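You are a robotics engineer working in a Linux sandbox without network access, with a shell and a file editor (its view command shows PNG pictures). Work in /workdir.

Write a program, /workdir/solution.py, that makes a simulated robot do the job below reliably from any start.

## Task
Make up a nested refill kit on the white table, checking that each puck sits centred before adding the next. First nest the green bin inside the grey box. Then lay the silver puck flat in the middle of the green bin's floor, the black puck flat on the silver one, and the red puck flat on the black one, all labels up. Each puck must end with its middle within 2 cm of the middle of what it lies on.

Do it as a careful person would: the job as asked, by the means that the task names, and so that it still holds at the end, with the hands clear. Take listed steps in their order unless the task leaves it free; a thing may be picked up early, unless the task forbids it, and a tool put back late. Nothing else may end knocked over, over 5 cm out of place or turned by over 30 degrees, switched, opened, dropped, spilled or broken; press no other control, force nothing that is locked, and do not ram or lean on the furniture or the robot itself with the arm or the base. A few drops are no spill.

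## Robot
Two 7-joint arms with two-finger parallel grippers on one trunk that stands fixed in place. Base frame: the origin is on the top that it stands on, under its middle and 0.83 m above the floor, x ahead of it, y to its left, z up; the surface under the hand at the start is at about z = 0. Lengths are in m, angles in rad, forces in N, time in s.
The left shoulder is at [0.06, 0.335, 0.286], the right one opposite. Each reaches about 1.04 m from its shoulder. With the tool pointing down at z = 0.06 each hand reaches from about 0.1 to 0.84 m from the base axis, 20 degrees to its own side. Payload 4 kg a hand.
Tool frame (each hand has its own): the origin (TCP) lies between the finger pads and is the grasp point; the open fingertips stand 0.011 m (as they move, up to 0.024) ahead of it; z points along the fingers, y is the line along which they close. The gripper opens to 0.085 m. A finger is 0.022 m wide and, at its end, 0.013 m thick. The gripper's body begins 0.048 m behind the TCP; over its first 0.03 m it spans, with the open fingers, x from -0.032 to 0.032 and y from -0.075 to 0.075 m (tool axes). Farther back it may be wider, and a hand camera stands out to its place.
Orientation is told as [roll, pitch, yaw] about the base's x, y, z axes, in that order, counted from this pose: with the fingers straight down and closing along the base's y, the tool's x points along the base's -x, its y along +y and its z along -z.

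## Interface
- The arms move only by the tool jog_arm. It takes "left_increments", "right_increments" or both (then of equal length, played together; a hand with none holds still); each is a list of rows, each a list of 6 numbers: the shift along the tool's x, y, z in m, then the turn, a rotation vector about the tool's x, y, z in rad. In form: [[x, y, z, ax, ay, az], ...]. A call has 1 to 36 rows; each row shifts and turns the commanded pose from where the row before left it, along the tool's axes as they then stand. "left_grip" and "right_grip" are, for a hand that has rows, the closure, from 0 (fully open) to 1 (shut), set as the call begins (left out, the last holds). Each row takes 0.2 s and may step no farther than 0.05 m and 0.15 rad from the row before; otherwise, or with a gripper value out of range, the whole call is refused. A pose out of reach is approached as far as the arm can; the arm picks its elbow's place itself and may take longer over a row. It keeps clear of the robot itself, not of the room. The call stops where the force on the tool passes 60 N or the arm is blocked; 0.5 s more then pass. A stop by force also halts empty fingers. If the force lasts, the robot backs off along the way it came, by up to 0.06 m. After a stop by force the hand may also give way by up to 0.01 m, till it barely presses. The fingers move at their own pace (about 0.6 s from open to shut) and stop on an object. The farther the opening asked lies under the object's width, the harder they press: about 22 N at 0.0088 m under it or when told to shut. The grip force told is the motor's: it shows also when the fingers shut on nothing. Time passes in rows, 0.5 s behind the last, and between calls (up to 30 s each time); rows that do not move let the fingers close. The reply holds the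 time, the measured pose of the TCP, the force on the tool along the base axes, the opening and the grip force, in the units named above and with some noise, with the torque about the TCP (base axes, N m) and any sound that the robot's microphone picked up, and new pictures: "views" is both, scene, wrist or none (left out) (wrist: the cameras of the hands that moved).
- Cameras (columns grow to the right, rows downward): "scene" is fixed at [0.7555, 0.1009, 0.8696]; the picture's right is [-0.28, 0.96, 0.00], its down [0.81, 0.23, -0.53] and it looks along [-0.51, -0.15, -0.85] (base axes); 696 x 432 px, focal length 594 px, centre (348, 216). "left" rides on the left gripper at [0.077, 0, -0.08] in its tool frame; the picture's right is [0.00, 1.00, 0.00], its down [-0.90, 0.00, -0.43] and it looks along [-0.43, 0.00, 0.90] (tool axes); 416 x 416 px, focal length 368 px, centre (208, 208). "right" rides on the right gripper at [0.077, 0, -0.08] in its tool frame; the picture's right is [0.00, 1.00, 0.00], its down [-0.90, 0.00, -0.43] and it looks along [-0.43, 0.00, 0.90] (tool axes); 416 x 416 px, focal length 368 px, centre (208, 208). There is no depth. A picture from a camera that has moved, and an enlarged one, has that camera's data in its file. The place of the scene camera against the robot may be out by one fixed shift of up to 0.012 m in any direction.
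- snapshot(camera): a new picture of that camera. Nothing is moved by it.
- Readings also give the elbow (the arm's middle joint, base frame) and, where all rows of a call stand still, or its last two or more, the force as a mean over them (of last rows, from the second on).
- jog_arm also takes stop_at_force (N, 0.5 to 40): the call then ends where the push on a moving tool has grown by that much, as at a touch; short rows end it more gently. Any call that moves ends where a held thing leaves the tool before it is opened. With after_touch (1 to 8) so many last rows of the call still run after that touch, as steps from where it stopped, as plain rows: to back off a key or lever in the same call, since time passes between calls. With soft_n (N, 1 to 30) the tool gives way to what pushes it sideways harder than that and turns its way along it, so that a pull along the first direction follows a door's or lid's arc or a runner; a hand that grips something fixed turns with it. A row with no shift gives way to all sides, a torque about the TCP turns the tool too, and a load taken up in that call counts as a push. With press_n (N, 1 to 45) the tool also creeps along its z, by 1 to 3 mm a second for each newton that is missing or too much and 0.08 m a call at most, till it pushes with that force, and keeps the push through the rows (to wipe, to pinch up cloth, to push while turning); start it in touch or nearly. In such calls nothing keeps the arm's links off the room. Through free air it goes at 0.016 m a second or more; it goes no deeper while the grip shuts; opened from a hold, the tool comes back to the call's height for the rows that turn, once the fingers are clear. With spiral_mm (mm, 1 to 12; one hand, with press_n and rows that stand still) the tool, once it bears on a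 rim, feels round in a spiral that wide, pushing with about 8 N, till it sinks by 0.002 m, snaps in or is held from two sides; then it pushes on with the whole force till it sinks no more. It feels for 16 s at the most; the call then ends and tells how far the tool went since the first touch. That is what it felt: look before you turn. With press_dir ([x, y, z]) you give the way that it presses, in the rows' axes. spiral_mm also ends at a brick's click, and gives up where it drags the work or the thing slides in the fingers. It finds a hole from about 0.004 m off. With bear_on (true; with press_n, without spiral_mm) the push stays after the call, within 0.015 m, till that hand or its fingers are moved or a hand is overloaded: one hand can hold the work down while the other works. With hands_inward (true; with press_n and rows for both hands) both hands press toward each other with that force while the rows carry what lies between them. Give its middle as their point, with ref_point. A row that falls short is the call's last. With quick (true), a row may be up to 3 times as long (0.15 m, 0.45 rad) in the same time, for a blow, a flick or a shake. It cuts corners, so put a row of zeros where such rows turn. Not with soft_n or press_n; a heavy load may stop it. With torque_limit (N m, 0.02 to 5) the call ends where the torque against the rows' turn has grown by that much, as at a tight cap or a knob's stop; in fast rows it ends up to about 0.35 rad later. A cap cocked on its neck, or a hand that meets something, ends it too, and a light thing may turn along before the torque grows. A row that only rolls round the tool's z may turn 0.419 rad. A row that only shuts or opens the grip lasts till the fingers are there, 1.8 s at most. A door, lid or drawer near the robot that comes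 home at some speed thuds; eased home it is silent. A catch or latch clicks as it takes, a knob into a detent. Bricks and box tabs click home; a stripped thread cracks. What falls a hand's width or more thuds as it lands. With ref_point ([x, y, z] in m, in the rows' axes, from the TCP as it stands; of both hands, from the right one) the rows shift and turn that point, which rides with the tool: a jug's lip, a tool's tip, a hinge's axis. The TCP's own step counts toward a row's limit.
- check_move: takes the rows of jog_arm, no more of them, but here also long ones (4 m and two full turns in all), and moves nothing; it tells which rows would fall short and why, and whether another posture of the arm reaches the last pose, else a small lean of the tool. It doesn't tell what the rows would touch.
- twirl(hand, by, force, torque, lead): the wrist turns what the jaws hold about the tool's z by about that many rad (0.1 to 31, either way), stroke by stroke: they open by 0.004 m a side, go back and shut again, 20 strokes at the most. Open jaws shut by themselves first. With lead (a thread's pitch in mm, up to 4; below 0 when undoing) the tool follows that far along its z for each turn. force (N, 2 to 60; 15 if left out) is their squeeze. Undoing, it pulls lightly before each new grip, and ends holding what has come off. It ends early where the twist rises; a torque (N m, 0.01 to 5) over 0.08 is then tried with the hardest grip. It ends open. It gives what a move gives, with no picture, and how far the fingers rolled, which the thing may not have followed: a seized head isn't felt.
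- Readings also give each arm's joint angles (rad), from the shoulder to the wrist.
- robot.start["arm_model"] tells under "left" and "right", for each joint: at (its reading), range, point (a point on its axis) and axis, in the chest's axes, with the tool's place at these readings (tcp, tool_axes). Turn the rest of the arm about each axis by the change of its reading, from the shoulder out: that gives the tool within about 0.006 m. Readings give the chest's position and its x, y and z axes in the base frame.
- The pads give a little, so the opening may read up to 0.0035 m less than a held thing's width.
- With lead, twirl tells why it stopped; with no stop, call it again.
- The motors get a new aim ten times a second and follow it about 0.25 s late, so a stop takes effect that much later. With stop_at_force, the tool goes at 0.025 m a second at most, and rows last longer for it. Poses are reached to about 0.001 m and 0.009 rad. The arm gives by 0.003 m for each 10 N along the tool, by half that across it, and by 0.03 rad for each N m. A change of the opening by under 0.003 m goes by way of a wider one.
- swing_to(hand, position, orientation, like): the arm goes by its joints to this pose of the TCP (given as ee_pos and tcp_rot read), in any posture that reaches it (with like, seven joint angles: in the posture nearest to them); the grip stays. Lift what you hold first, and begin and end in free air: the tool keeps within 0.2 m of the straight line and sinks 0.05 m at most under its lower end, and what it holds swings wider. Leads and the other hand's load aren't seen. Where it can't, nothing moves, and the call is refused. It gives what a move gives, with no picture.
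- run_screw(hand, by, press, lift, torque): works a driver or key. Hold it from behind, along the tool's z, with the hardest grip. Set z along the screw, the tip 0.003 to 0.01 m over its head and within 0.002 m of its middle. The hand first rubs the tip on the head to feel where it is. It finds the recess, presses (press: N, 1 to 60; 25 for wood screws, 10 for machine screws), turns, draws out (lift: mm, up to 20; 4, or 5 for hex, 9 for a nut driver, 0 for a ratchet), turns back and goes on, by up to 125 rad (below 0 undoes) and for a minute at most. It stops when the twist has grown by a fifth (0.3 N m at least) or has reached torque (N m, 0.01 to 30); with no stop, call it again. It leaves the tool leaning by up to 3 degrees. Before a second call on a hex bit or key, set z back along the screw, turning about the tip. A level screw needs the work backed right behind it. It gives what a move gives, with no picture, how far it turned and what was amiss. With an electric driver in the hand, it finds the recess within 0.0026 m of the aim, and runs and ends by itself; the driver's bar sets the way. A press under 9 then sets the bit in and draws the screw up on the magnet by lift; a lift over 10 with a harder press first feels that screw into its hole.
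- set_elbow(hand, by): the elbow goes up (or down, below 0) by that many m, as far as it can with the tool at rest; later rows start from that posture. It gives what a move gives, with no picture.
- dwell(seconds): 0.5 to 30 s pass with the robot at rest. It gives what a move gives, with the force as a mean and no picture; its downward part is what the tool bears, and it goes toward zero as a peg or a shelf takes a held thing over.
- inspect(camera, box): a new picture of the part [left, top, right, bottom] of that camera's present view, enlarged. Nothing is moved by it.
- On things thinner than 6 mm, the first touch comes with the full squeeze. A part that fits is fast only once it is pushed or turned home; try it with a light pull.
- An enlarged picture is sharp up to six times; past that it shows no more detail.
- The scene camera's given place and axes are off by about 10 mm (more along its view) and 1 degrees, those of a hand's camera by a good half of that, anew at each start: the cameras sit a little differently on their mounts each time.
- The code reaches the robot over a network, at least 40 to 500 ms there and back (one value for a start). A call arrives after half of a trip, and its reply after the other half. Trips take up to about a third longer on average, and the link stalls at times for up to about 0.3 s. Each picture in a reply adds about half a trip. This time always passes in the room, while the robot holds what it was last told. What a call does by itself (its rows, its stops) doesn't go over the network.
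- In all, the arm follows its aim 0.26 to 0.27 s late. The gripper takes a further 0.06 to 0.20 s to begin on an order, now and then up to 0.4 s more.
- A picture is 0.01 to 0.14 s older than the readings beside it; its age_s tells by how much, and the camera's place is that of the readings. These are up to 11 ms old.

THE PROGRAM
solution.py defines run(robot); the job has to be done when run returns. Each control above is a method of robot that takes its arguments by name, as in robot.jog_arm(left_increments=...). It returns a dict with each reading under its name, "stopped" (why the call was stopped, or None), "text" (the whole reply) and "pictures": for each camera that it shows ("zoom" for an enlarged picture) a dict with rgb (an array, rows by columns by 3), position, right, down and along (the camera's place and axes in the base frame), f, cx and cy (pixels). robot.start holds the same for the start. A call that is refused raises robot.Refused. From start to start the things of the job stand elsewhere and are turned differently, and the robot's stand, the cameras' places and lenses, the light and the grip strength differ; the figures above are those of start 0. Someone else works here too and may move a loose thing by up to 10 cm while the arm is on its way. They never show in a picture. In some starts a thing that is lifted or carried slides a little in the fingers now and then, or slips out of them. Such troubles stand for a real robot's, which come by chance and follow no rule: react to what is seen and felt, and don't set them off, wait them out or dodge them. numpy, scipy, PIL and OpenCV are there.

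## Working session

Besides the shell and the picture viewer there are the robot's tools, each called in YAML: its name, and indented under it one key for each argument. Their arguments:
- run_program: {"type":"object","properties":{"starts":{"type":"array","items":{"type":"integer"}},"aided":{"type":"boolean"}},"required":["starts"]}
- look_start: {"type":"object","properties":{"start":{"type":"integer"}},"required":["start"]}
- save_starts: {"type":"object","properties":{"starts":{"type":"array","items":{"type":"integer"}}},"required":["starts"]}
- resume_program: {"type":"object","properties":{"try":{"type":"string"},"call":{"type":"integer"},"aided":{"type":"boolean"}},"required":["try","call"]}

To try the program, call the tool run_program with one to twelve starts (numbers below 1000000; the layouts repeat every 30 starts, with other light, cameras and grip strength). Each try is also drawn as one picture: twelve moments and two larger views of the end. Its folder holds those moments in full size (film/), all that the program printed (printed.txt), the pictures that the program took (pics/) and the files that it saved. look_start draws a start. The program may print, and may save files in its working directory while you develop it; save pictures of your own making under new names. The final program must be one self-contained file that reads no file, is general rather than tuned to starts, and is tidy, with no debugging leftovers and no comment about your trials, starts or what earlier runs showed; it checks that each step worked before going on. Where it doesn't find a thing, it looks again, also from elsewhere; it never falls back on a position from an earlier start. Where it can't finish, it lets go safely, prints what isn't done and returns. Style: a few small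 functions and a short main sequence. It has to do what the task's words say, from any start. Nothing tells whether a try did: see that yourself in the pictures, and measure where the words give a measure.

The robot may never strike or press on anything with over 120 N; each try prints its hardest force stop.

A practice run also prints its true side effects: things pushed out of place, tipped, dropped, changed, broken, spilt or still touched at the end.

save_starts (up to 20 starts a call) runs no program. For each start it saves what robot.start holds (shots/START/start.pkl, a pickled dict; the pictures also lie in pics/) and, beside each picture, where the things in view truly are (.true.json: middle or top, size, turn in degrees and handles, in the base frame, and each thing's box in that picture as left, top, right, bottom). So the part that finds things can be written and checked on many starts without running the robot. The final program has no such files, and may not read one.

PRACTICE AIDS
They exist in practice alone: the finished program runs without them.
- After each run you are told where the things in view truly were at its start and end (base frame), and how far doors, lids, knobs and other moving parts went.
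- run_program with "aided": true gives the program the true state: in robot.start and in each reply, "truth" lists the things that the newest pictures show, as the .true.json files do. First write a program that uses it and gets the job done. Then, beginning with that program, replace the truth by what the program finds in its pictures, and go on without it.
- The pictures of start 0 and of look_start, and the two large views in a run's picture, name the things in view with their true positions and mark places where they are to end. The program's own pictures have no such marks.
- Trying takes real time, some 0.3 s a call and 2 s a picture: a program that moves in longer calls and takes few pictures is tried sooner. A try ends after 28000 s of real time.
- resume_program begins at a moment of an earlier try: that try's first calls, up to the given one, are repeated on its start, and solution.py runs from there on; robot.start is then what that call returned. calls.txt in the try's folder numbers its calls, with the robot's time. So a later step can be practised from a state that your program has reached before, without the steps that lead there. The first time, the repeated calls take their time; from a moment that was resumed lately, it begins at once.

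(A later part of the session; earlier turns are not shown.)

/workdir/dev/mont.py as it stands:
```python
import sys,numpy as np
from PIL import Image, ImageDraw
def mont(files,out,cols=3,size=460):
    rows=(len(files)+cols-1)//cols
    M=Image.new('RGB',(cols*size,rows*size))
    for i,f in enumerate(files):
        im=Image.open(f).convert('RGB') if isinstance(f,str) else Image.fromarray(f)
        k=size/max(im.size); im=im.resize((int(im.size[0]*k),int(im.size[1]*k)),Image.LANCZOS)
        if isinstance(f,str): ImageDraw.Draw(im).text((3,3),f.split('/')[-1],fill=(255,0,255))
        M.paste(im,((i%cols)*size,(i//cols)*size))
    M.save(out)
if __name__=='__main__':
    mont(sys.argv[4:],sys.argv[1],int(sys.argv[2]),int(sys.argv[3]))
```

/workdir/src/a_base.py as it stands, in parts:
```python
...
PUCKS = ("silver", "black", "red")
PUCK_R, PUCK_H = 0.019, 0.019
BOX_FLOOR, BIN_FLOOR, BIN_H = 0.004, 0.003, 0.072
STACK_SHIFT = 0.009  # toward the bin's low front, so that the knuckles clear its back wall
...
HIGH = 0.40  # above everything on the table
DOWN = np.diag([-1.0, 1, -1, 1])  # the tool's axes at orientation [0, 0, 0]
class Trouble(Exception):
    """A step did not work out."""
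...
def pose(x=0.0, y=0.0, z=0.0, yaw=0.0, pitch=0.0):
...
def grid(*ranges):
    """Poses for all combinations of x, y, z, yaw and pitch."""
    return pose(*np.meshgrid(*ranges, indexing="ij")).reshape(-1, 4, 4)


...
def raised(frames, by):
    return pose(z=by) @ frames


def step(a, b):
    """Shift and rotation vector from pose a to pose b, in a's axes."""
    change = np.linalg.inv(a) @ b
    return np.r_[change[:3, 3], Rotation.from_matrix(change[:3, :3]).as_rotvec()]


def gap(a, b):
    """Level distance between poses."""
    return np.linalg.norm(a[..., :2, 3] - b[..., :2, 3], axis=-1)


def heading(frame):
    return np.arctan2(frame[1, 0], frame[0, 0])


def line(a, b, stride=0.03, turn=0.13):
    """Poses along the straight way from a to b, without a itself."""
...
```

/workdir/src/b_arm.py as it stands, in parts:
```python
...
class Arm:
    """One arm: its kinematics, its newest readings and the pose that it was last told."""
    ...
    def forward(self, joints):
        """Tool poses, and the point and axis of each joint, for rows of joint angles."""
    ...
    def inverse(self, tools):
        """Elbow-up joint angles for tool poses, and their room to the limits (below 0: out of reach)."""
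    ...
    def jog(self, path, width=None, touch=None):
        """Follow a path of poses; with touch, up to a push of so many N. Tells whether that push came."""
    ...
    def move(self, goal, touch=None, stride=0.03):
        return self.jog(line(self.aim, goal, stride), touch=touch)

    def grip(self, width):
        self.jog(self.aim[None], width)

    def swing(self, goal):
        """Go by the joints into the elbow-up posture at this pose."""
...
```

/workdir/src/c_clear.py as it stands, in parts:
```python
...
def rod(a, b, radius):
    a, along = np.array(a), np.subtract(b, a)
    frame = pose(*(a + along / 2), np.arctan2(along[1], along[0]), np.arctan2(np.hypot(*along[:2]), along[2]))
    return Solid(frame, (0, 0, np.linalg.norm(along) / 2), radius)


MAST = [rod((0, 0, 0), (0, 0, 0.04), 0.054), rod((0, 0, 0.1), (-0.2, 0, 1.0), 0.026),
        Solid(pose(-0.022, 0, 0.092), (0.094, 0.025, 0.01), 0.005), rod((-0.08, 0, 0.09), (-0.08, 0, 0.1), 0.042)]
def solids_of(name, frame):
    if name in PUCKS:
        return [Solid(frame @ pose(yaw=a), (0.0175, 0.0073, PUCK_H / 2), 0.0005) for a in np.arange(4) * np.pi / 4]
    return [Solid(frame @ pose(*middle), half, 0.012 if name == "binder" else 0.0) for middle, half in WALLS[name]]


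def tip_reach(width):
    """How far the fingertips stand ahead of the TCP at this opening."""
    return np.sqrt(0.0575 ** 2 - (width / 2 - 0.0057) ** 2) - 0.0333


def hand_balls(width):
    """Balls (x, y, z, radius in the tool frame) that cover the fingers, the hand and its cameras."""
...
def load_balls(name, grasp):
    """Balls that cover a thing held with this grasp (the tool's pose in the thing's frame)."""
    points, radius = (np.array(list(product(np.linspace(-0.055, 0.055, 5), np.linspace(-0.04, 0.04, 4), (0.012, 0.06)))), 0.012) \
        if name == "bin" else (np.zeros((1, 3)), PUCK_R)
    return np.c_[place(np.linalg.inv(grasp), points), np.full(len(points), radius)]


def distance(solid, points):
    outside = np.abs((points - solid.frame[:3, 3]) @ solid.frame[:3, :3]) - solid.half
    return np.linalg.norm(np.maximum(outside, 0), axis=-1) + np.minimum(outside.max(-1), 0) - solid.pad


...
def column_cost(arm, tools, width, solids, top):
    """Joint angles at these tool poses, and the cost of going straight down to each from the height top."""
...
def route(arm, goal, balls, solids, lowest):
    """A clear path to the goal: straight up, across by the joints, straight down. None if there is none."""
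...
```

```bash
cd /workdir/src; cat > e_job.py <<'E'
# ---------------------------------------------------------------- planning

Task = namedtuple("Task", "starts grasps costs goals")  # equal poses of the thing, tool poses in it, where it may go
Plan = namedtuple("Plan", "arm pick grasp width cost")

TURNS = np.radians(np.arange(0, 360, 12))
HOVER = {"bin": 0.21, "puck": 0.15}
RELEASE = {"bin": 0.022, "puck": 0.045}


def kind(name):
    return "puck" if name in PUCKS else name


def puck_grasps(pitches):
    """Tool poses on a flat puck, leaning about the closing line, the fingertips just off the ground."""
    pitches = np.radians(pitches)
    lean = np.abs(pitches)
    pinch = 0.003 + 0.002 * np.sin(lean)
    into = (PUCK_H / 2 + pinch - 0.0035 - 0.011 * np.sin(lean)) / np.cos(lean)
    return pose(z=pinch, pitch=pitches) @ pose(z=tip_reach(2 * PUCK_R) - np.maximum(into, 0.002)) @ DOWN, 1.5 * lean ** 2


def bin_grasps():
    """Tool poses on the bin's back wall and side walls."""
    walls = [(0.059, 0, np.pi / 2, 0.024, 0.0), (0.004, 0.0498, 0, 0.015, 0.4), (0.004, -0.0498, 0, 0.015, 0.4)]
    grasps, costs = [], []
    for (x, y, yaw, depth, cost), flip, pitch in product(walls, (0, np.pi), np.radians(np.arange(-32, 33, 8))):
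        grasps.append(pose(x, y, BIN_H - 0.008, yaw + flip, pitch) @ pose(z=tip_reach(0.008) + 0.008 - depth) @ DOWN)
        costs.append(cost + 1.5 * pitch ** 2)
    return np.array(grasps), np.array(costs)


class Cell:
    """The robot and what it knows of the table."""

    def __init__(self, robot):
        self.robot = robot
        self.arms = [Arm(robot, "left"), Arm(robot, "right")]
        self.things = {}
        self.eyes = Eyes(self)

    def other(self, arm):
        return self.arms[arm is self.arms[0]]

    def solids(self, arm, without=None):
        """All that this arm has to keep off, with the other arm at rest."""
        other = self.other(arm)
        tool, points, _ = other.forward(other.inverse(lookout_pose(other)[None])[0])
        chain = [other.base[:3, 3], *points[0, [1, 3, 5]], tool[0, :3, 3]]
        found = MAST + [rod(a, b, pad) for a, b, pad in zip(chain, chain[1:], (0.07, 0.08, 0.08, 0.11))]
        return found + [solid for name, frame in self.things.items() if name != without for solid in solids_of(name, frame)]


def lookout_pose(arm, toward=None):
    """High and close to the shoulder, the camera looking out toward a pose; without one, the arm's resting pose."""
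    if toward is None:
        bearing = 1.2 if arm.side > 0 else 0.1
    else:
        x, y = (toward - arm.base)[:2, 3]
        bearing = np.clip(np.arctan2(y, x) - 0.25 * arm.side, *((-1.9, 1.9) if arm.side > 0 else (-0.5, 1.9)))
    return arm.base @ pose(yaw=bearing) @ pose(0.17, 0, HIGH + 0.03, 0.4 * arm.side) @ DOWN


def landing_costs(cell, arm, name, tools):
    return column_cost(arm, tools, RELEASE[kind(name)], cell.solids(arm, name), HOVER[kind(name)])


def best_plan(cell, name, task, arms):
    """The cheapest way for one of the arms to take the thing and set it on one of the goals, or None."""
    best = None
    picks = task.starts[:, None] @ task.grasps
    for arm in arms:
        puts, put_cost = landing_costs(cell, arm, name, (task.goals[:, None] @ task.grasps).reshape(-1, 4, 4))
        puts, put_cost = puts.reshape(len(task.goals), -1, 7), put_cost.reshape(len(task.goals), -1)
        for width, narrow in ((0.066, 0), (0.052, 0.4)) if name in PUCKS else ((0.04, 0),):
            tools = raised(picks.reshape(-1, 4, 4), 0)
            takes, take_cost = column_cost(arm, tools, width, cell.solids(arm, name), HOVER[kind(name)])
            take_cost += 0.08 * np.abs(takes - arm.joints).max(1)
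            takes, take_cost = takes.reshape(len(picks), -1, 7), take_cost.reshape(len(picks), -1)
            total = take_cost[:, None] + put_cost + task.costs + narrow + 0.08 * np.abs(takes[:, None] - puts).max(-1)
            start, _, grasp = np.unravel_index(total.argmin(), total.shape)
            if total.min() < (best.cost if best else np.inf):
                best = Plan(arm, picks[start, grasp], task.grasps[grasp], width, total.min())
    return best


def goals_on(cell, name, base):
    """The poses in which the thing lies as asked on its base."""
    under = cell.things[base]
    if name == "bin":
        return under @ grid(0, 0, BOX_FLOOR, (np.pi / 2, -np.pi / 2), 0)
    if base == "bin":
        return under @ grid(-STACK_SHIFT, 0, BIN_FLOOR + PUCK_H / 2, TURNS, 0)
    return raised(grid(*under[:3, 3], heading(cell.things["bin"]) + TURNS, 0), PUCK_H)


def free_spots(cell, name):
    """A few bare places near the thing, within easy reach of the arm that serves the box."""
    spots = grid(np.arange(0.12, 0.55, 0.03), np.arange(-0.45, 0.75, 0.03), 0.0, 0, 0)
    server = min(cell.arms, key=lambda arm: abs(gap(arm.base, cell.things["box"]) - 0.42))
    room = np.min([distance(solid, spots[:, :3, 3] + (0, 0, 0.01)) for solid in cell.solids(server, name)], 0)
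    good = (room > 0.09) & (np.abs(gap(spots, server.base) - 0.45) < 0.16) & (gap(spots, cell.things["box"]) > 0.15)
    spots = spots[good]
    return spots[np.argsort(gap(spots, cell.things[name]))[:6]]


def direct_task(cell, name, base):
    frame = cell.things[name]
    if name == "bin":
        return Task(frame[None], *bin_grasps(), goals_on(cell, name, base))
    return Task(grid(*frame[:3, 3], TURNS, 0), *puck_grasps(np.arange(-32, 33, 8)), goals_on(cell, name, base))


def aside_task(cell, name, spots):
    task = direct_task(cell, name, "box" if name == "bin" else "bin")
    goals = spots[:, None] @ grid(0, 0, 0 if name == "bin" else PUCK_H / 2, np.arange(8) * np.pi / 4, 0)
    return task._replace(goals=goals.reshape(-1, 4, 4))


# ---------------------------------------------------------------- actions

def travel(cell, arm, goal, lowest, name=None, grasp=None):
    balls = hand_balls(arm.width)
    if name:
        balls = np.r_[balls, load_balls(name, grasp)]
    path = route(arm, goal, balls, cell.solids(arm, name), lowest)
    if path is None:
        raise Trouble(f"no clear way for the {arm.name} hand")
    arm.jog(path)


def withdraw(cell, arm, toward=None):
    """Bring the hand to its lookout."""
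    goal = lookout_pose(arm, toward)
    if arm.aim[2, 3] < HIGH - 0.01:
        back = arm.base @ pose(yaw=np.arctan2(*(arm.aim - arm.base)[1::-1, 3]))
        near = back @ pose(np.clip(gap(arm.aim, arm.base), 0.2, 0.42), 0, HIGH)
        near[:3, :3] = (pose(yaw=np.arctan2(arm.aim[1, 1], arm.aim[0, 1]) - np.pi / 2) @ DOWN)[:3, :3]
        travel(cell, arm, near, HOVER["puck"])
    if np.abs(step(arm.aim, goal)).max() > 0.01:
        arm.swing(goal)


def pick(cell, name, make_task):
    """Hover over the thing, look again, take it and lift it."""
    hover, plan, arms = HOVER[kind(name)], None, cell.arms
    for _ in range(4):
        plan = best_plan(cell, name, make_task(), arms)
        if plan is None:
            return None
        arm, above = plan.arm, raised(plan.pick, hover - plan.pick[2, 3])
        if len(arms) == 1 and gap(above, arm.aim) < 0.02 and np.abs(step(above, arm.aim)[3:]).max() < 0.3:
            break
        withdraw(cell, cell.other(arm))
        travel(cell, arm, above, hover if len(arms) == 1 else 0.3)
        arms = [arm]
        if name not in cell.eyes.look(arm):
            raise Trouble(f"the {name} is not where it was")
    else:
        raise Trouble(f"could not line up on the {name}")
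    print('plan', name, arm.name, 'cost %.2f' % plan.cost, 'w', plan.width, 'pitch %.0f' % np.degrees(np.arcsin(plan.pick[2, 0])), np.round(np.linalg.inv(plan.grasp)[:3,3],3), arm.joints)
    arm.jog(line(arm.aim, raised(plan.pick, 0.07)), plan.width)
    if arm.move(plan.pick, touch=4):
        raise Trouble(f"the fingers met something on the way to the {name}")
    arm.grip(0)
    print('gripped', arm.width, np.round(step(arm.at, plan.pick), 4))
    arm.move(above, stride=0.02)
    print('lifted', arm.width)
    return plan


def set_down(cell, name, plan, goals, base):
    arm, hover = plan.arm, HOVER[kind(name)]
    for tries in range(4):
        tools = goals() @ plan.grasp
        joints, cost = landing_costs(cell, arm, name, tools)
        cost += 0.08 * np.abs(joints - arm.joints).max(1)
        if not np.isfinite(cost.min()):
            raise Trouble("no way to set it down")
        tool = tools[cost.argmin()]
        above = raised(tool, hover - tool[2, 3])
        if tries and gap(above, arm.aim) < 0.02 and np.abs(step(above, arm.aim)[3:]).max() < 0.3:
            break
        travel(cell, arm, above, hover, name, plan.grasp)
        cell.eyes.look(arm, name)
    arm.move(raised(tool, 0.075))
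    touched = arm.move(raised(tool, -0.006), touch=4)
    print('touch', touched, np.round(step(tool, arm.at), 4), arm.width, arm.joints)
    arm.grip(RELEASE[kind(name)])
    arm.move(above)
    cell.things[name] = tool @ np.linalg.inv(plan.grasp)
    cell.eyes.look(arm)


def run(robot):
    cell = Cell(robot)
    for arm in cell.arms:
        arm.move(raised(arm.aim, HIGH + 0.01 - arm.aim[2, 3]))
    for arm in cell.arms:
        withdraw(cell, arm)
    cell.eyes.look(None)
    for arm, name in ((0, "bin"), (0, "box"), (1, "black"), (1, "silver"), (1, "red")):
        arm = cell.arms[arm] if gap(cell.arms[arm].base, cell.things[name]) < 0.6 else cell.arms[0]
        withdraw(cell, cell.other(arm))
        withdraw(cell, arm, cell.things[name])
        cell.eyes.look(arm)
    for name, base in zip(("bin", *PUCKS), ("box", "bin", *PUCKS)):
        for attempt in range(4):
            try:
                plan = pick(cell, name, lambda: direct_task(cell, name, base))
                if plan:
                    set_down(cell, name, plan, lambda: goals_on(cell, name, base), base)
                    withdraw(cell, plan.arm, cell.things["box"])
                    break
                task = lambda: aside_task(cell, name, free_spots(cell, name))
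                goals = task().goals
                print('ASIDE')
                plan = pick(cell, name, task)
                if not plan:
                    print('NO PLAN'); return
                set_down(cell, name, plan, lambda: goals, None)
                withdraw(cell, plan.arm, cell.things[name])
            except Trouble as trouble:
                print('TROUBLE', trouble)
                cell.robot.dwell(seconds=1.0)
                for arm in cell.arms:
                    if arm.aim[2, 3] < HIGH - 0.02:
                        cell.eyes.look(arm)
                        arm.grip(0.05)
                        arm.move(raised(arm.aim, max(0.01, 0.2 - arm.aim[2, 3])))
                        withdraw(cell, arm, cell.things[name])
                        cell.eyes.look(arm)
                cell.eyes.look(None)
E
cat > d_truth.py <<'E'
import pickle
class Eyes:
    def __init__(self, cell):
        self.cell = cell; self.n = 0
        t = [x for x in cell.robot.start['truth'] if x['name'] == 'puck']
        self.take(cell.robot.start['truth'], None)
    def take(self, truth, held):
        th = self.cell.things; seen = set(); out = {}
        pk = [x for x in truth if x['name'] == 'puck']
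        if len(pk) == 3: names = PUCKS
        else:
            from itertools import permutations, combinations
            names = min(combinations(PUCKS, len(pk)), key=lambda c: sum(min(0.15, np.linalg.norm(th[n][:3, 3] - p['centre'])) if n != held else 0.03 for n, p in zip(c, pk)))
        for n, p in zip(names, pk): out[n] = pose(*p['centre'][:2], p['foot_top_z'][0] + PUCK_H / 2); out[n + '_tilt'] = p['tilt']
        for x in truth:
            if x['name'] == 'parts bin': out['bin'] = pose(*x['centre'][:2], x['foot_top_z'][0], np.radians(x['yaw'])); out['bin_tilt'] = x['tilt']
            if x['name'] == 'parts box': out['box'] = pose(*x['centre'][:2], 0, np.radians(x['yaw']))
            if x['name'] == 'spare box': out['box'] = pose(*x['top'][:2], 0, np.radians(x['yaw']))
            if x['name'] == 'ring binder': out['binder'] = pose(*x['centre'][:2], 0, np.radians(x['yaw'] + 90))
        for n, f in out.items():
            if '_' in n: continue
            if n != held:
                if n in th and gap(th[n], f) > 0.004: print('MOVED', n, np.round(th[n][:3, 3], 3), np.round(f[:3, 3], 3), round(np.degrees(heading(th[n]))), round(np.degrees(heading(f))), 'tilt', out.get(n + '_tilt'))
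                th[n] = f; seen.add(n)
        return seen, out
    def look(self, arm, held=None):
        name = arm.name if arm else 'scene'
        r = self.cell.robot.snapshot(camera=name)
        seen, out = self.take(r['truth'], held)
        if held and held in out: print('held', held, np.round((np.linalg.inv(arm.at) @ out[held])[:3, 3], 4), 'tilt', out[held + '_tilt'])
        pickle.dump(dict(cam=name, pic=r['pictures'][name], truth=r['truth'], known=dict(self.cell.things), out=out, held=held, arms=[(a.at, a.joints, a.width) for a in self.cell.arms]), open(f'v{self.n:03d}.pkl', 'wb')); self.n += 1
        return seen


E
cat a_base.py b_arm.py c_clear.py d_truth.py e_job.py > ../solution.py
```

```text
(no output)
```

run_program:
  starts: [0]
  aided: true

```text
start 0: the program ran to its end; ended at 340 s after 116 calls; force stops 0; side effects: black puck was dropped, not set down; picture: runs/007_start0/film.png
truly, at the start (base frame, m): parts bin middle [0.309, 0.269, 0.036], turned -94.0 degrees; puck middle [0.543, -0.114, 0.01], turned 23.0 degrees; first green parts bin top [0.309, 0.27, 0.003], turned -94.0 degrees; puck middle [0.131, -0.155, 0.01], turned -118.0 degrees; puck middle [0.307, -0.393, 0.01], turned 77.0 degrees; cross screwdriver middle [0.46, -0.167, 0.015], turned -84.0 degrees; clipboard middle [0.56, 0.183, 0.009], turned 0.0 degrees; ring binder middle [0.5, 0.45, 0.159], turned -90.0 degrees; parts box middle [0.211, 0.036, 0.03], turned -111.0 degrees; hex key set middle [0.5, -0.45, 0.014], turned -100.0 degrees
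truly, at the end (base frame, m): parts bin middle [0.36, 0.312, 0.036], turned -87.0 degrees; spare box top [0.211, 0.036, 0.004], turned -111.0 degrees; puck middle [0.543, -0.114, 0.01], turned 23.0 degrees; first green parts bin top [0.36, 0.313, 0.003], turned -87.0 degrees; puck middle [0.087, -0.169, 0.01], turned -99.0 degrees; puck middle [0.085, -0.171, 0.029], turned 133.0 degrees
plan bin right cost 0.49 w 0.04 pitch 0 [0.    0.059 0.072] [ 0.967  0.794 -0.398  1.042  0.286  1.36   1.751]
gripped 0.0 [ 0.0005  0.0003  0.0014 -0.005  -0.002  -0.0032]
lifted 0.0
held bin [0.3121 0.0999 0.2105] tilt 0
touch False [-0.0006 -0.0003  0.0043 -0.002  -0.003  -0.0023] 0.0 [ 1.323  0.56  -0.005  1.988  0.007  0.595 -0.127]
MOVED bin [0.211 0.036 0.004] [0.36  0.312 0.   ] 159 -87 tilt 0
TROUBLE no clear way for the left hand
TROUBLE no clear way for the left hand
TROUBLE no clear way for the left hand
TROUBLE no clear way for the left hand
plan black left cost 1.37 w 0.066 pitch -8 [0.    0.    0.018] [ 0.995  0.766 -0.895  1.585  0.775  1.18   1.038]
gripped 0.0377 [ 0.0005 -0.0001  0.0016 -0.0001 -0.0006 -0.0006]
lifted 0.0377
TROUBLE no clear way for the left hand
MOVED black [ 0.129 -0.155  0.128] [ 0.129 -0.167  0.01 ] 0 0 tilt 0
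plan black left cost 1.33 w 0.066 pitch -8 [0.    0.    0.018] [1.534 0.545 0.059 1.67  0.099 0.838 2.224]
gripped 0.0379 [ 0.0002 -0.0002  0.0003 -0.0022  0.0004 -0.0017]
lifted 0.0379
TROUBLE no clear way for the left hand
plan black left cost 1.33 w 0.066 pitch -8 [0.    0.    0.018] [1.585 0.55  0.126 1.663 0.051 0.843 2.253]
gripped 0.0381 [-0.0007 -0.0005 -0.0015  0.0005 -0.0036  0.0033]
lifted 0.0381
TROUBLE no clear way for the left hand
MOVED black [ 0.129 -0.164  0.134] [ 0.09  -0.169  0.01 ] 0 0 tilt 0
plan black left cost 1.33 w 0.066 pitch -8 [0.    0.    0.018] [1.604 0.539 0.052 1.688 0.091 0.813 2.365]
gripped 0.0376 [ 0.001  -0.0014  0.0001  0.0005  0.0014  0.0037]
lifted 0.0376
TROUBLE no clear way for the left hand
plan red right cost 1.71 w 0.066 pitch -24 [0.002 0.    0.02 ] [-0.096  0.41  -0.089  2.032  0.229  1.101  0.284]
gripped 0.0379 [-0.0009  0.0016  0.0021 -0.0003 -0.0019  0.0038]
lifted 0.0379
held red [0.     0.0001 0.0224] tilt 0
touch True [-0.0016 -0.0012 -0.0009  0.0015 -0.0001 -0.0012] 0.0379 [ 0.984  0.63  -0.443  2.347  0.29   0.654 -0.468]
```

```bash
cd /workdir/runs/007_start0; head -5 printed.txt; head -32 calls.txt | tr '\n' ';'; cat > /workdir/dev/tv.py <<'E'
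import pickle,glob,sys,numpy as np
for f in sorted(glob.glob(sys.argv[1]+'/v*.pkl'))[:int(sys.argv[2])]:
    d=pickle.load(open(f,'rb')); print(f[-8:],d['cam'],d['held'],[np.round(a[0][:3,3],2).tolist() for a in d['arms']],{k:np.round(v[:3,3],3).tolist() for k,v in d['out'].items() if k in('bin',)})
E
python3 /workdir/dev/tv.py . 10; python3 /workdir/dev/mont.py /workdir/dev/m.png 3 416 $(ls pics/*.png | sed -n 4,12p)
```

```text
plan bin right cost 0.49 w 0.04 pitch 0 [0.    0.059 0.072] [ 0.967  0.794 -0.398  1.042  0.286  1.36   1.751]
gripped 0.0 [ 0.0005  0.0003  0.0014 -0.005  -0.002  -0.0032]
lifted 0.0
held bin [0.3121 0.0999 0.2105] tilt 0
touch False [-0.0006 -0.0003  0.0043 -0.002  -0.003  -0.0023] 0.0 [ 1.323  0.56  -0.005  1.988  0.007  0.595 -0.127]
1 1.6 s jog_arm;2 3.7 s jog_arm;3 8.2 s swing_to;4 11.3 s swing_to;5 11.8 s snapshot;6 17.5 s swing_to;7 17.9 s snapshot;8 21.3 s swing_to;9 21.8 s snapshot;10 29.7 s swing_to;11 34.2 s swing_to;12 34.6 s snapshot;13 37.8 s swing_to;14 38.1 s snapshot;15 41.2 s swing_to;16 41.6 s snapshot;17 50.8 s jog_arm;18 52.9 s jog_arm;19 53.4 s snapshot;20 55.9 s jog_arm;21 59.7 s jog_arm;22 61.2 s jog_arm;23 63.5 s jog_arm;24 71.3 s jog_arm;25 71.7 s snapshot;26 73.4 s jog_arm;27 77.6 s jog_arm;28 79.1 s jog_arm;29 81.2 s jog_arm;30 81.6 s snapshot;31 84.7 s jog_arm;32 94.0 s swing_to;v000.pkl scene None [[0.12, 0.49, 0.43], [0.23, -0.31, 0.43]] {'bin': [0.309, 0.269, 0.0]}
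v001.pkl left None [[0.21, 0.25, 0.43], [0.23, -0.31, 0.43]] {'bin': [0.309, 0.269, 0.0]}
v002.pkl left None [[0.1, 0.16, 0.43], [0.23, -0.31, 0.43]] {'bin': [0.309, 0.269, 0.0]}
v003.pkl right None [[0.12, 0.49, 0.43], [0.08, -0.16, 0.43]] {'bin': [0.309, 0.269, 0.0]}
v004.pkl right None [[0.12, 0.49, 0.43], [0.19, -0.22, 0.43]] {'bin': [0.309, 0.269, 0.0]}
v005.pkl right None [[0.12, 0.49, 0.43], [0.23, -0.33, 0.43]] {'bin': [0.309, 0.269, 0.0]}
v006.pkl right None [[0.12, 0.49, 0.43], [0.3, 0.21, 0.21]] {'bin': [0.309, 0.269, 0.0]}
v007.pkl right bin [[0.12, 0.49, 0.43], [0.16, 0.06, 0.21]] {'bin': [0.36, 0.312, 0.0]}
v008.pkl right None [[0.12, 0.49, 0.43], [0.16, 0.06, 0.21]] {'bin': [0.36, 0.312, 0.0]}
v009.pkl scene None [[0.12, 0.49, 0.43], [0.23, -0.31, 0.43]] {'bin': [0.36, 0.312, 0.0]}
```

View /workdir/dev/m.png

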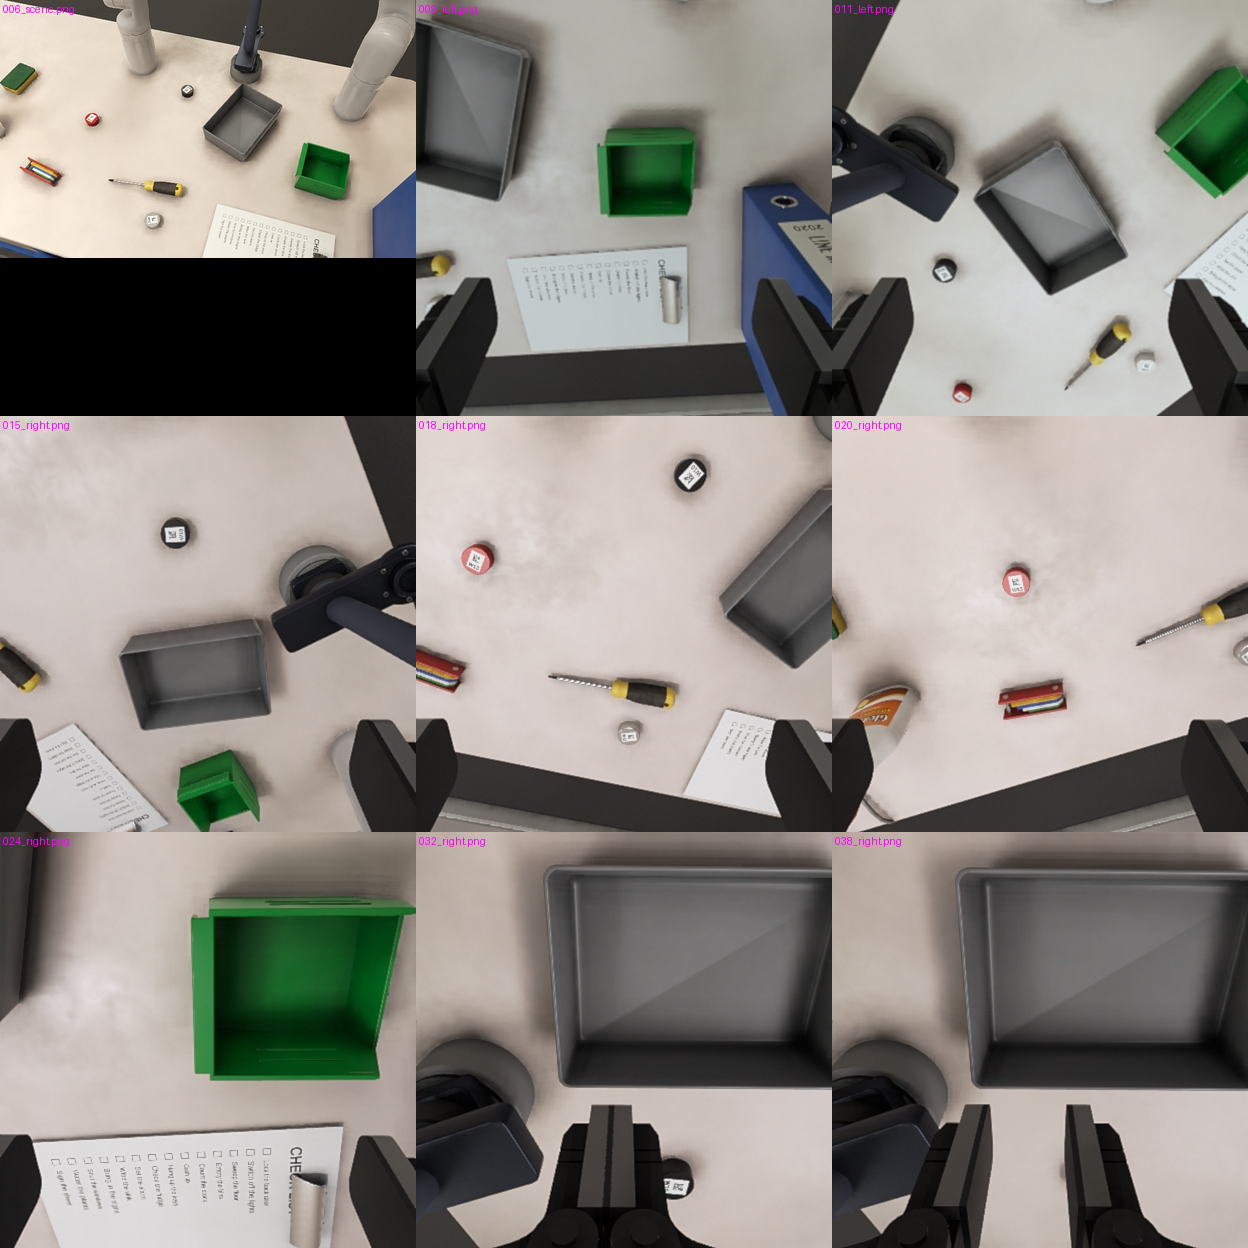

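```bash
cd /workdir; ls; ls src dev runs; wc -l src/*; cat src/a_base.py src/b_arm.py src/c_clear.py
```

```text
dev
pics
runs
shots
solution.py
src
start0
dev:
binfit.py
grid.py
kin0.py
lib0.py
m.png
mast.py
mont.py
ortho.py
sheet.py
sheet0.png
sheet1.png
sheet2.png
sheet3.png
sheet4.png
t_plan.py
tv.py

runs:
003_start4
004_start26
005_start27
006_start4
007_start0

src:
a_base.py
b_arm.py
c_clear.py
d_truth.py
e_job.py
   76 src/a_base.py
   96 src/b_arm.py
  121 src/c_clear.py
   34 src/d_truth.py
  234 src/e_job.py
  561 total
"""Nest the green bin in the grey box, then stack the silver, black and red pucks in the bin.

Poses are 4x4 matrices in the base frame; most functions take whole arrays of them.
"""
from collections import namedtuple
from itertools import product

import cv2
import numpy as np
from scipy import ndimage
from scipy.spatial import ConvexHull
from scipy.spatial.transform import Rotation

PUCKS = ("silver", "black", "red")
PUCK_R, PUCK_H = 0.019, 0.019
BOX_FLOOR, BIN_FLOOR, BIN_H = 0.004, 0.003, 0.072
STACK_SHIFT = 0.009  # toward the bin's low front, so that the knuckles clear its back wall
OPEN = 0.085
HIGH = 0.40  # above everything on the table
DOWN = np.diag([-1.0, 1, -1, 1])  # the tool's axes at orientation [0, 0, 0]


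class Trouble(Exception):
    """A step did not work out."""


# ---------------------------------------------------------------- geometry

def pose(x=0.0, y=0.0, z=0.0, yaw=0.0, pitch=0.0):
    x, y, z, yaw, pitch = np.broadcast_arrays(x, y, z, yaw, pitch)
    out = np.tile(np.eye(4), x.shape + (1, 1))
    turn = Rotation.from_euler("ZY", np.stack([yaw.ravel(), pitch.ravel()], -1))
    out[..., :3, :3] = turn.as_matrix().reshape(x.shape + (3, 3))
    out[..., :3, 3] = np.stack([x, y, z], -1)
    return out


def grid(*ranges):
    """Poses for all combinations of x, y, z, yaw and pitch."""
    return pose(*np.meshgrid(*ranges, indexing="ij")).reshape(-1, 4, 4)


def place(frames, points):
    """Points given in these frames, in the base frame."""
    return points @ np.swapaxes(frames[..., :3, :3], -1, -2) + frames[..., None, :3, 3]


def raised(frames, by):
    return pose(z=by) @ frames


def step(a, b):
    """Shift and rotation vector from pose a to pose b, in a's axes."""
    change = np.linalg.inv(a) @ b
    return np.r_[change[:3, 3], Rotation.from_matrix(change[:3, :3]).as_rotvec()]


def gap(a, b):
    """Level distance between poses."""
    return np.linalg.norm(a[..., :2, 3] - b[..., :2, 3], axis=-1)


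def heading(frame):
    return np.arctan2(frame[1, 0], frame[0, 0])


def line(a, b, stride=0.03, turn=0.13):
    """Poses along the straight way from a to b, without a itself."""
    whole = step(a, b)
    count = int(max(np.linalg.norm(whole[:3]) / stride, np.linalg.norm(whole[3:]) / turn)) + 1
    parts = np.arange(1, count + 1)[:, None] / count * whole
    out = np.tile(np.eye(4), (count, 1, 1))
    out[:, :3, :3], out[:, :3, 3] = Rotation.from_rotvec(parts[:, 3:]).as_matrix(), parts[:, :3]
    return a @ out


# ---------------------------------------------------------------- arms

class Arm:
    """One arm: its kinematics, its newest readings and the pose that it was last told."""

    def __init__(self, robot, name):
        model, chest = robot.start["arm_model"][name], np.array(robot.start["chest position"])
        self.robot, self.name, self.side = robot, name, 1 if name == "left" else -1
        self.zero, self.limits = np.array(model["at"]), np.array(model["range"])
        self.points, self.axes = model["point"] + chest, np.array(model["axis"])
        self.axes /= np.linalg.norm(self.axes, axis=1, keepdims=True)
        self.twists = np.zeros((7, 4, 4))
        self.twists[:, :3, :3] = np.cross(np.eye(3), self.axes[:, None])
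        self.twists[:, :3, 3] = np.cross(self.points, self.axes)
        self.tool = pose(*(model["tcp"] + chest))
        self.tool[:3, :3] = np.transpose(model["tool_axes"])
        self.base = pose(*self.points[0, :2])
        self.read(robot.start)
        self.aim = self.at

    def read(self, reply):
        self.at = pose(*reply[self.name + "_ee_pos"])
        self.at[:3, :3] = Rotation.from_euler("xyz", reply[self.name + "_tcp_rot"]).as_matrix() @ DOWN[:3, :3]
        self.joints = np.array(reply[self.name + "_joint angles"])
        self.width = reply[self.name + "_width"]

    def forward(self, joints):
        """Tool poses, and the point and axis of each joint, for rows of joint angles."""
        frames, points, axes = np.tile(np.eye(4), (len(joints), 1, 1)), [], []
        for twist, point, axis, angle in zip(self.twists, self.points, self.axes, (joints - self.zero).T):
            points.append(frames[:, :3, :3] @ point + frames[:, :3, 3])
            axes.append(frames[:, :3, :3] @ axis)
            angle = angle[:, None, None]
            frames = frames @ (np.eye(4) + np.sin(angle) * twist + (1 - np.cos(angle)) * (twist @ twist))
        return frames @ self.tool, np.stack(points, 1), np.stack(axes, 1)

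    def inverse(self, tools):
        """Elbow-up joint angles for tool poses, and their room to the limits (below 0: out of reach)."""
        wrist = tools[:, :3, 3] - 0.31 * tools[:, :3, 2] - self.points[0]
        joints = np.tile([0, 0.4, 0, 1.7, 0, 1.0, 0], (len(tools), 1))
        joints[:, 0] = np.arctan2(wrist[:, 1], wrist[:, 0]) * np.sign(self.axes[0, 2])
        for count in range(20):
            now, points, axes = self.forward(joints)
            turn = Rotation.from_matrix(tools[:, :3, :3] @ now[:, :3, :3].transpose(0, 2, 1)).as_rotvec()
            error = np.c_[tools[:, :3, 3] - now[:, :3, 3], turn]
            if count == 0:
                joints[:, 6] = np.sum(turn * axes[:, 6], 1)
                continue
            rates = np.concatenate([np.cross(axes, now[:, None, :3, 3] - points), axes], 2)
            rates[:, 2] = 0
            change = (rates @ np.linalg.solve(rates.transpose(0, 2, 1) @ rates + 1e-4 * np.eye(6), error[..., None]))[..., 0]
            joints += change / np.maximum(1, np.abs(change).max(1, keepdims=True) / 0.4)
        joints = (joints + np.pi) % (2 * np.pi) - np.pi
        spare = np.array([[0.3, 0.1, 0, 0.3, 1.4, 0.1, 0.2], [0.3, 0.1, 0, 0.07, 1.4, 0.1, 0.2]])
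        room = np.minimum(joints - self.limits[:, 0] - spare[0], self.limits[:, 1] - spare[1] - joints).min(1)
        return joints, np.where(np.abs(error).max(1) < 1e-3, room, -1)

    def jog(self, path, width=None, touch=None):
        """Follow a path of poses; with touch, up to a push of so many N. Tells whether that push came."""
        options = {} if width is None else {self.name + "_grip": float(1 - width / OPEN)}
        if touch:
            options["stop_at_force"] = touch
        for first in range(0, len(path), 36):
            part = np.concatenate([self.aim[None], path[first:first + 36]])
            rows = [step(a, b).tolist() for a, b in zip(part, part[1:])]
            reply = self.robot.jog_arm(**{self.name + "_increments": rows}, **options)
            self.read(reply)
            self.aim = part[-1]
            miss = np.abs(step(self.at, self.aim))
            if reply["stopped"] or miss[:3].max() > 0.008 or miss[3:].max() > 0.04:
                self.aim = self.at
                if touch and "as much as was asked" in (reply["stopped"] or ""):
                    return True
                raise Trouble(reply["stopped"] or f"the {self.name} hand fell short")
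        return False

    def move(self, goal, touch=None, stride=0.03):
        return self.jog(line(self.aim, goal, stride), touch=touch)

    def grip(self, width):
        self.jog(self.aim[None], width)

    def swing(self, goal):
        """Go by the joints into the elbow-up posture at this pose."""
        angles = Rotation.from_matrix((goal @ DOWN)[:3, :3]).as_euler("xyz")
        try:
            reply = self.robot.swing_to(hand=self.name, position=goal[:3, 3].tolist(), orientation=angles.tolist(),
                                        like=self.inverse(goal[None])[0][0].tolist())
        except self.robot.Refused as refusal:
            raise Trouble(str(refusal)) from refusal
        self.read(reply)
        self.aim = self.at if reply["stopped"] else goal
        if reply["stopped"]:
            raise Trouble(reply["stopped"])


# ---------------------------------------------------------------- clearance

Solid = namedtuple("Solid", "frame half pad")  # a box with these half sizes, grown by pad

WALLS = {  # middle and half sizes, in the thing's own frame
    "box": [((s * 0.0665, 0, 0.03), (0.0035, 0.1, 0.03)) for s in (-1, 1)]
    + [((0, s * 0.0965, 0.03), (0.07, 0.0035, 0.03)) for s in (-1, 1)],
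    "bin": [((-0.002, s * 0.0498, 0.036), (0.058, 0.0015, 0.036)) for s in (-1, 1)]
    + [((0.054, 0, 0.036), (0.0013, 0.05, 0.035)), ((0.059, 0, 0.063), (0.0063, 0.05, 0.008)),
       ((-0.058, 0, 0.018), (0.007, 0.05, 0.018))],
    "binder": [((0, 0, 0.159), (0.1425, 0.039, 0.159))],
}


def rod(a, b, radius):
    a, along = np.array(a), np.subtract(b, a)
    frame = pose(*(a + along / 2), np.arctan2(along[1], along[0]), np.arctan2(np.hypot(*along[:2]), along[2]))
    return Solid(frame, (0, 0, np.linalg.norm(along) / 2), radius)


MAST = [rod((0, 0, 0), (0, 0, 0.04), 0.054), rod((0, 0, 0.1), (-0.2, 0, 1.0), 0.026),
        Solid(pose(-0.022, 0, 0.092), (0.094, 0.025, 0.01), 0.005), rod((-0.08, 0, 0.09), (-0.08, 0, 0.1), 0.042)]


def solids_of(name, frame):
    if name in PUCKS:
        return [Solid(frame @ pose(yaw=a), (0.0175, 0.0073, PUCK_H / 2), 0.0005) for a in np.arange(4) * np.pi / 4]
    return [Solid(frame @ pose(*middle), half, 0.012 if name == "binder" else 0.0) for middle, half in WALLS[name]]


def tip_reach(width):
    """How far the fingertips stand ahead of the TCP at this opening."""
    return np.sqrt(0.0575 ** 2 - (width / 2 - 0.0057) ** 2) - 0.0333


def hand_balls(width):
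    """Balls (x, y, z, radius in the tool frame) that cover the fingers, the hand and its cameras."""
    finger = [(0.0065, 0.004), (0.0065, 0.012), (0.0075, 0.022), (0.008, 0.032), (0.016, 0.041), (0.023, 0.042), (0.029, 0.042)]
    balls = [(x, s * (width / 2 + out), tip_reach(width) - up, 0.0065)
             for s in (-1, 1) for out, up in finger for x in ((-0.005, 0.005) if up < 0.03 else (-0.008, 0.008))]
    balls += [(0, s * y, z, r) for s in (-1, 1)
              for y, z, r in ((0.062, -0.064, 0.014), (0.06, -0.085, 0.016), (0.035, -0.07, 0.022))]
    balls += [(0, 0, z, 0.046) for z in np.linspace(-0.105, -0.31, 6)]
    balls += [(-0.042, 0, -0.092, 0.022), (0.077, 0, -0.097, 0.022), (0.06, 0.025, -0.15, 0.03), (0.06, -0.025, -0.15, 0.03)]
    return np.array(balls)


def load_balls(name, grasp):
    """Balls that cover a thing held with this grasp (the tool's pose in the thing's frame)."""
    points, radius = (np.array(list(product(np.linspace(-0.055, 0.055, 5), np.linspace(-0.04, 0.04, 4), (0.012, 0.06)))), 0.012) \
        if name == "bin" else (np.zeros((1, 3)), PUCK_R)
    return np.c_[place(np.linalg.inv(grasp), points), np.full(len(points), radius)]


def distance(solid, points):
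    outside = np.abs((points - solid.frame[:3, 3]) @ solid.frame[:3, :3]) - solid.half
    return np.linalg.norm(np.maximum(outside, 0), axis=-1) + np.minimum(outside.max(-1), 0) - solid.pad


def crowding(centres, radii, solids):
    """A cost for each row of balls that grows as they near the solids, and is endless where they touch."""
    cost = np.zeros(len(centres))
    for solid in solids:
        room = (distance(solid, centres) - radii).min(1)
        cost += np.where(room > 0, np.exp(-np.abs(room) / 0.008), np.inf)
    return cost


def posture_cost(arm, joints, tools, balls, solids):
    """Crowding of the hand and of the links above it."""
    points = arm.forward(joints)[1]
    share = np.linspace(0, 1, 6)[:, None]
    links = [points[:, None, 3] + share * (points[:, None, end] - points[:, None, 3]) * part for end, part in ((5, 0.9), (1, 0.5))]
    own_foot = rod(arm.base[:3, 3], arm.points[1], 0.062)
    hand = place(tools, balls[:, :3])
    cost = crowding(hand, balls[:, 3], solids + [own_foot]) + crowding(np.concatenate(links, 1), 0.05, solids)
    return np.where((hand[..., 2] - balls[:, 3])[:, balls[:, 2] < -0.05].min(1) > 0.006, cost, np.inf)


def column_cost(arm, tools, width, solids, top):
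    """Joint angles at these tool poses, and the cost of going straight down to each from the height top."""
    cost, balls = np.zeros(len(tools)), hand_balls(width)
    joints = np.zeros((len(tools), 7))
    for share in (0, 1, 0.12, 0.25, 0.4, 0.6):
        alive = np.flatnonzero(np.isfinite(cost))
        if len(alive):
            there = raised(tools[alive], share * np.maximum(top - tools[alive, 2, 3], 0))
            angles, room = arm.inverse(there)
            if share == 0:
                joints[alive] = angles
            here = posture_cost(arm, angles, there, balls, solids) + 0.5 * np.exp(-np.abs(room) / 0.1)
            good = (room > 0) & (np.abs(angles - joints[alive]).max(1) < 1.5)
            cost[alive] = np.where(good, np.maximum(cost[alive], here), np.inf)
    return joints, cost


def route(arm, goal, balls, solids, lowest):
    """A clear path to the goal: straight up, across by the joints, straight down. None if there is none."""
    best, best_cost = None, np.inf
    for height in sorted({lowest, max(lowest, 0.2), max(lowest, 0.3), HIGH, HIGH + 0.07}):
        ends = np.array([raised(end, max(0, height - end[2, 3])) for end in (arm.aim, goal)])
        angles, room = arm.inverse(ends)
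        if room[1] < 0:
            break
        angles[0] += arm.joints - arm.inverse(arm.aim[None])[0][0]
        count = int(np.abs(angles[1] - angles[0]) @ [12, 10, 3, 8, 5, 5, 7]) + 1
        eased = 0.5 - 0.5 * np.cos(np.pi * np.arange(1, count + 1) / count)
        joints = angles[0] + eased[:, None] * (angles[1] - angles[0])
        tools = arm.forward(joints)[0]
        tools[-1] = ends[1]
        up = line(arm.aim, ends[0])
        cost = posture_cost(arm, joints, tools, balls, solids).max() + 0.5 * height
        if height > arm.aim[2, 3] + 0.02:
            cost += posture_cost(arm, arm.inverse(up[-2:])[0], up[-2:], balls, solids).max()
        if cost < best_cost:
            best, best_cost = [arm.aim, ends[0], *tools, goal], cost
    if best is not None:
        return np.concatenate([line(a, b, 0.045, 0.14) for a, b in zip(best, best[1:]) if np.abs(a - b).max() > 1e-6] or [goal[None]])
    return None
```

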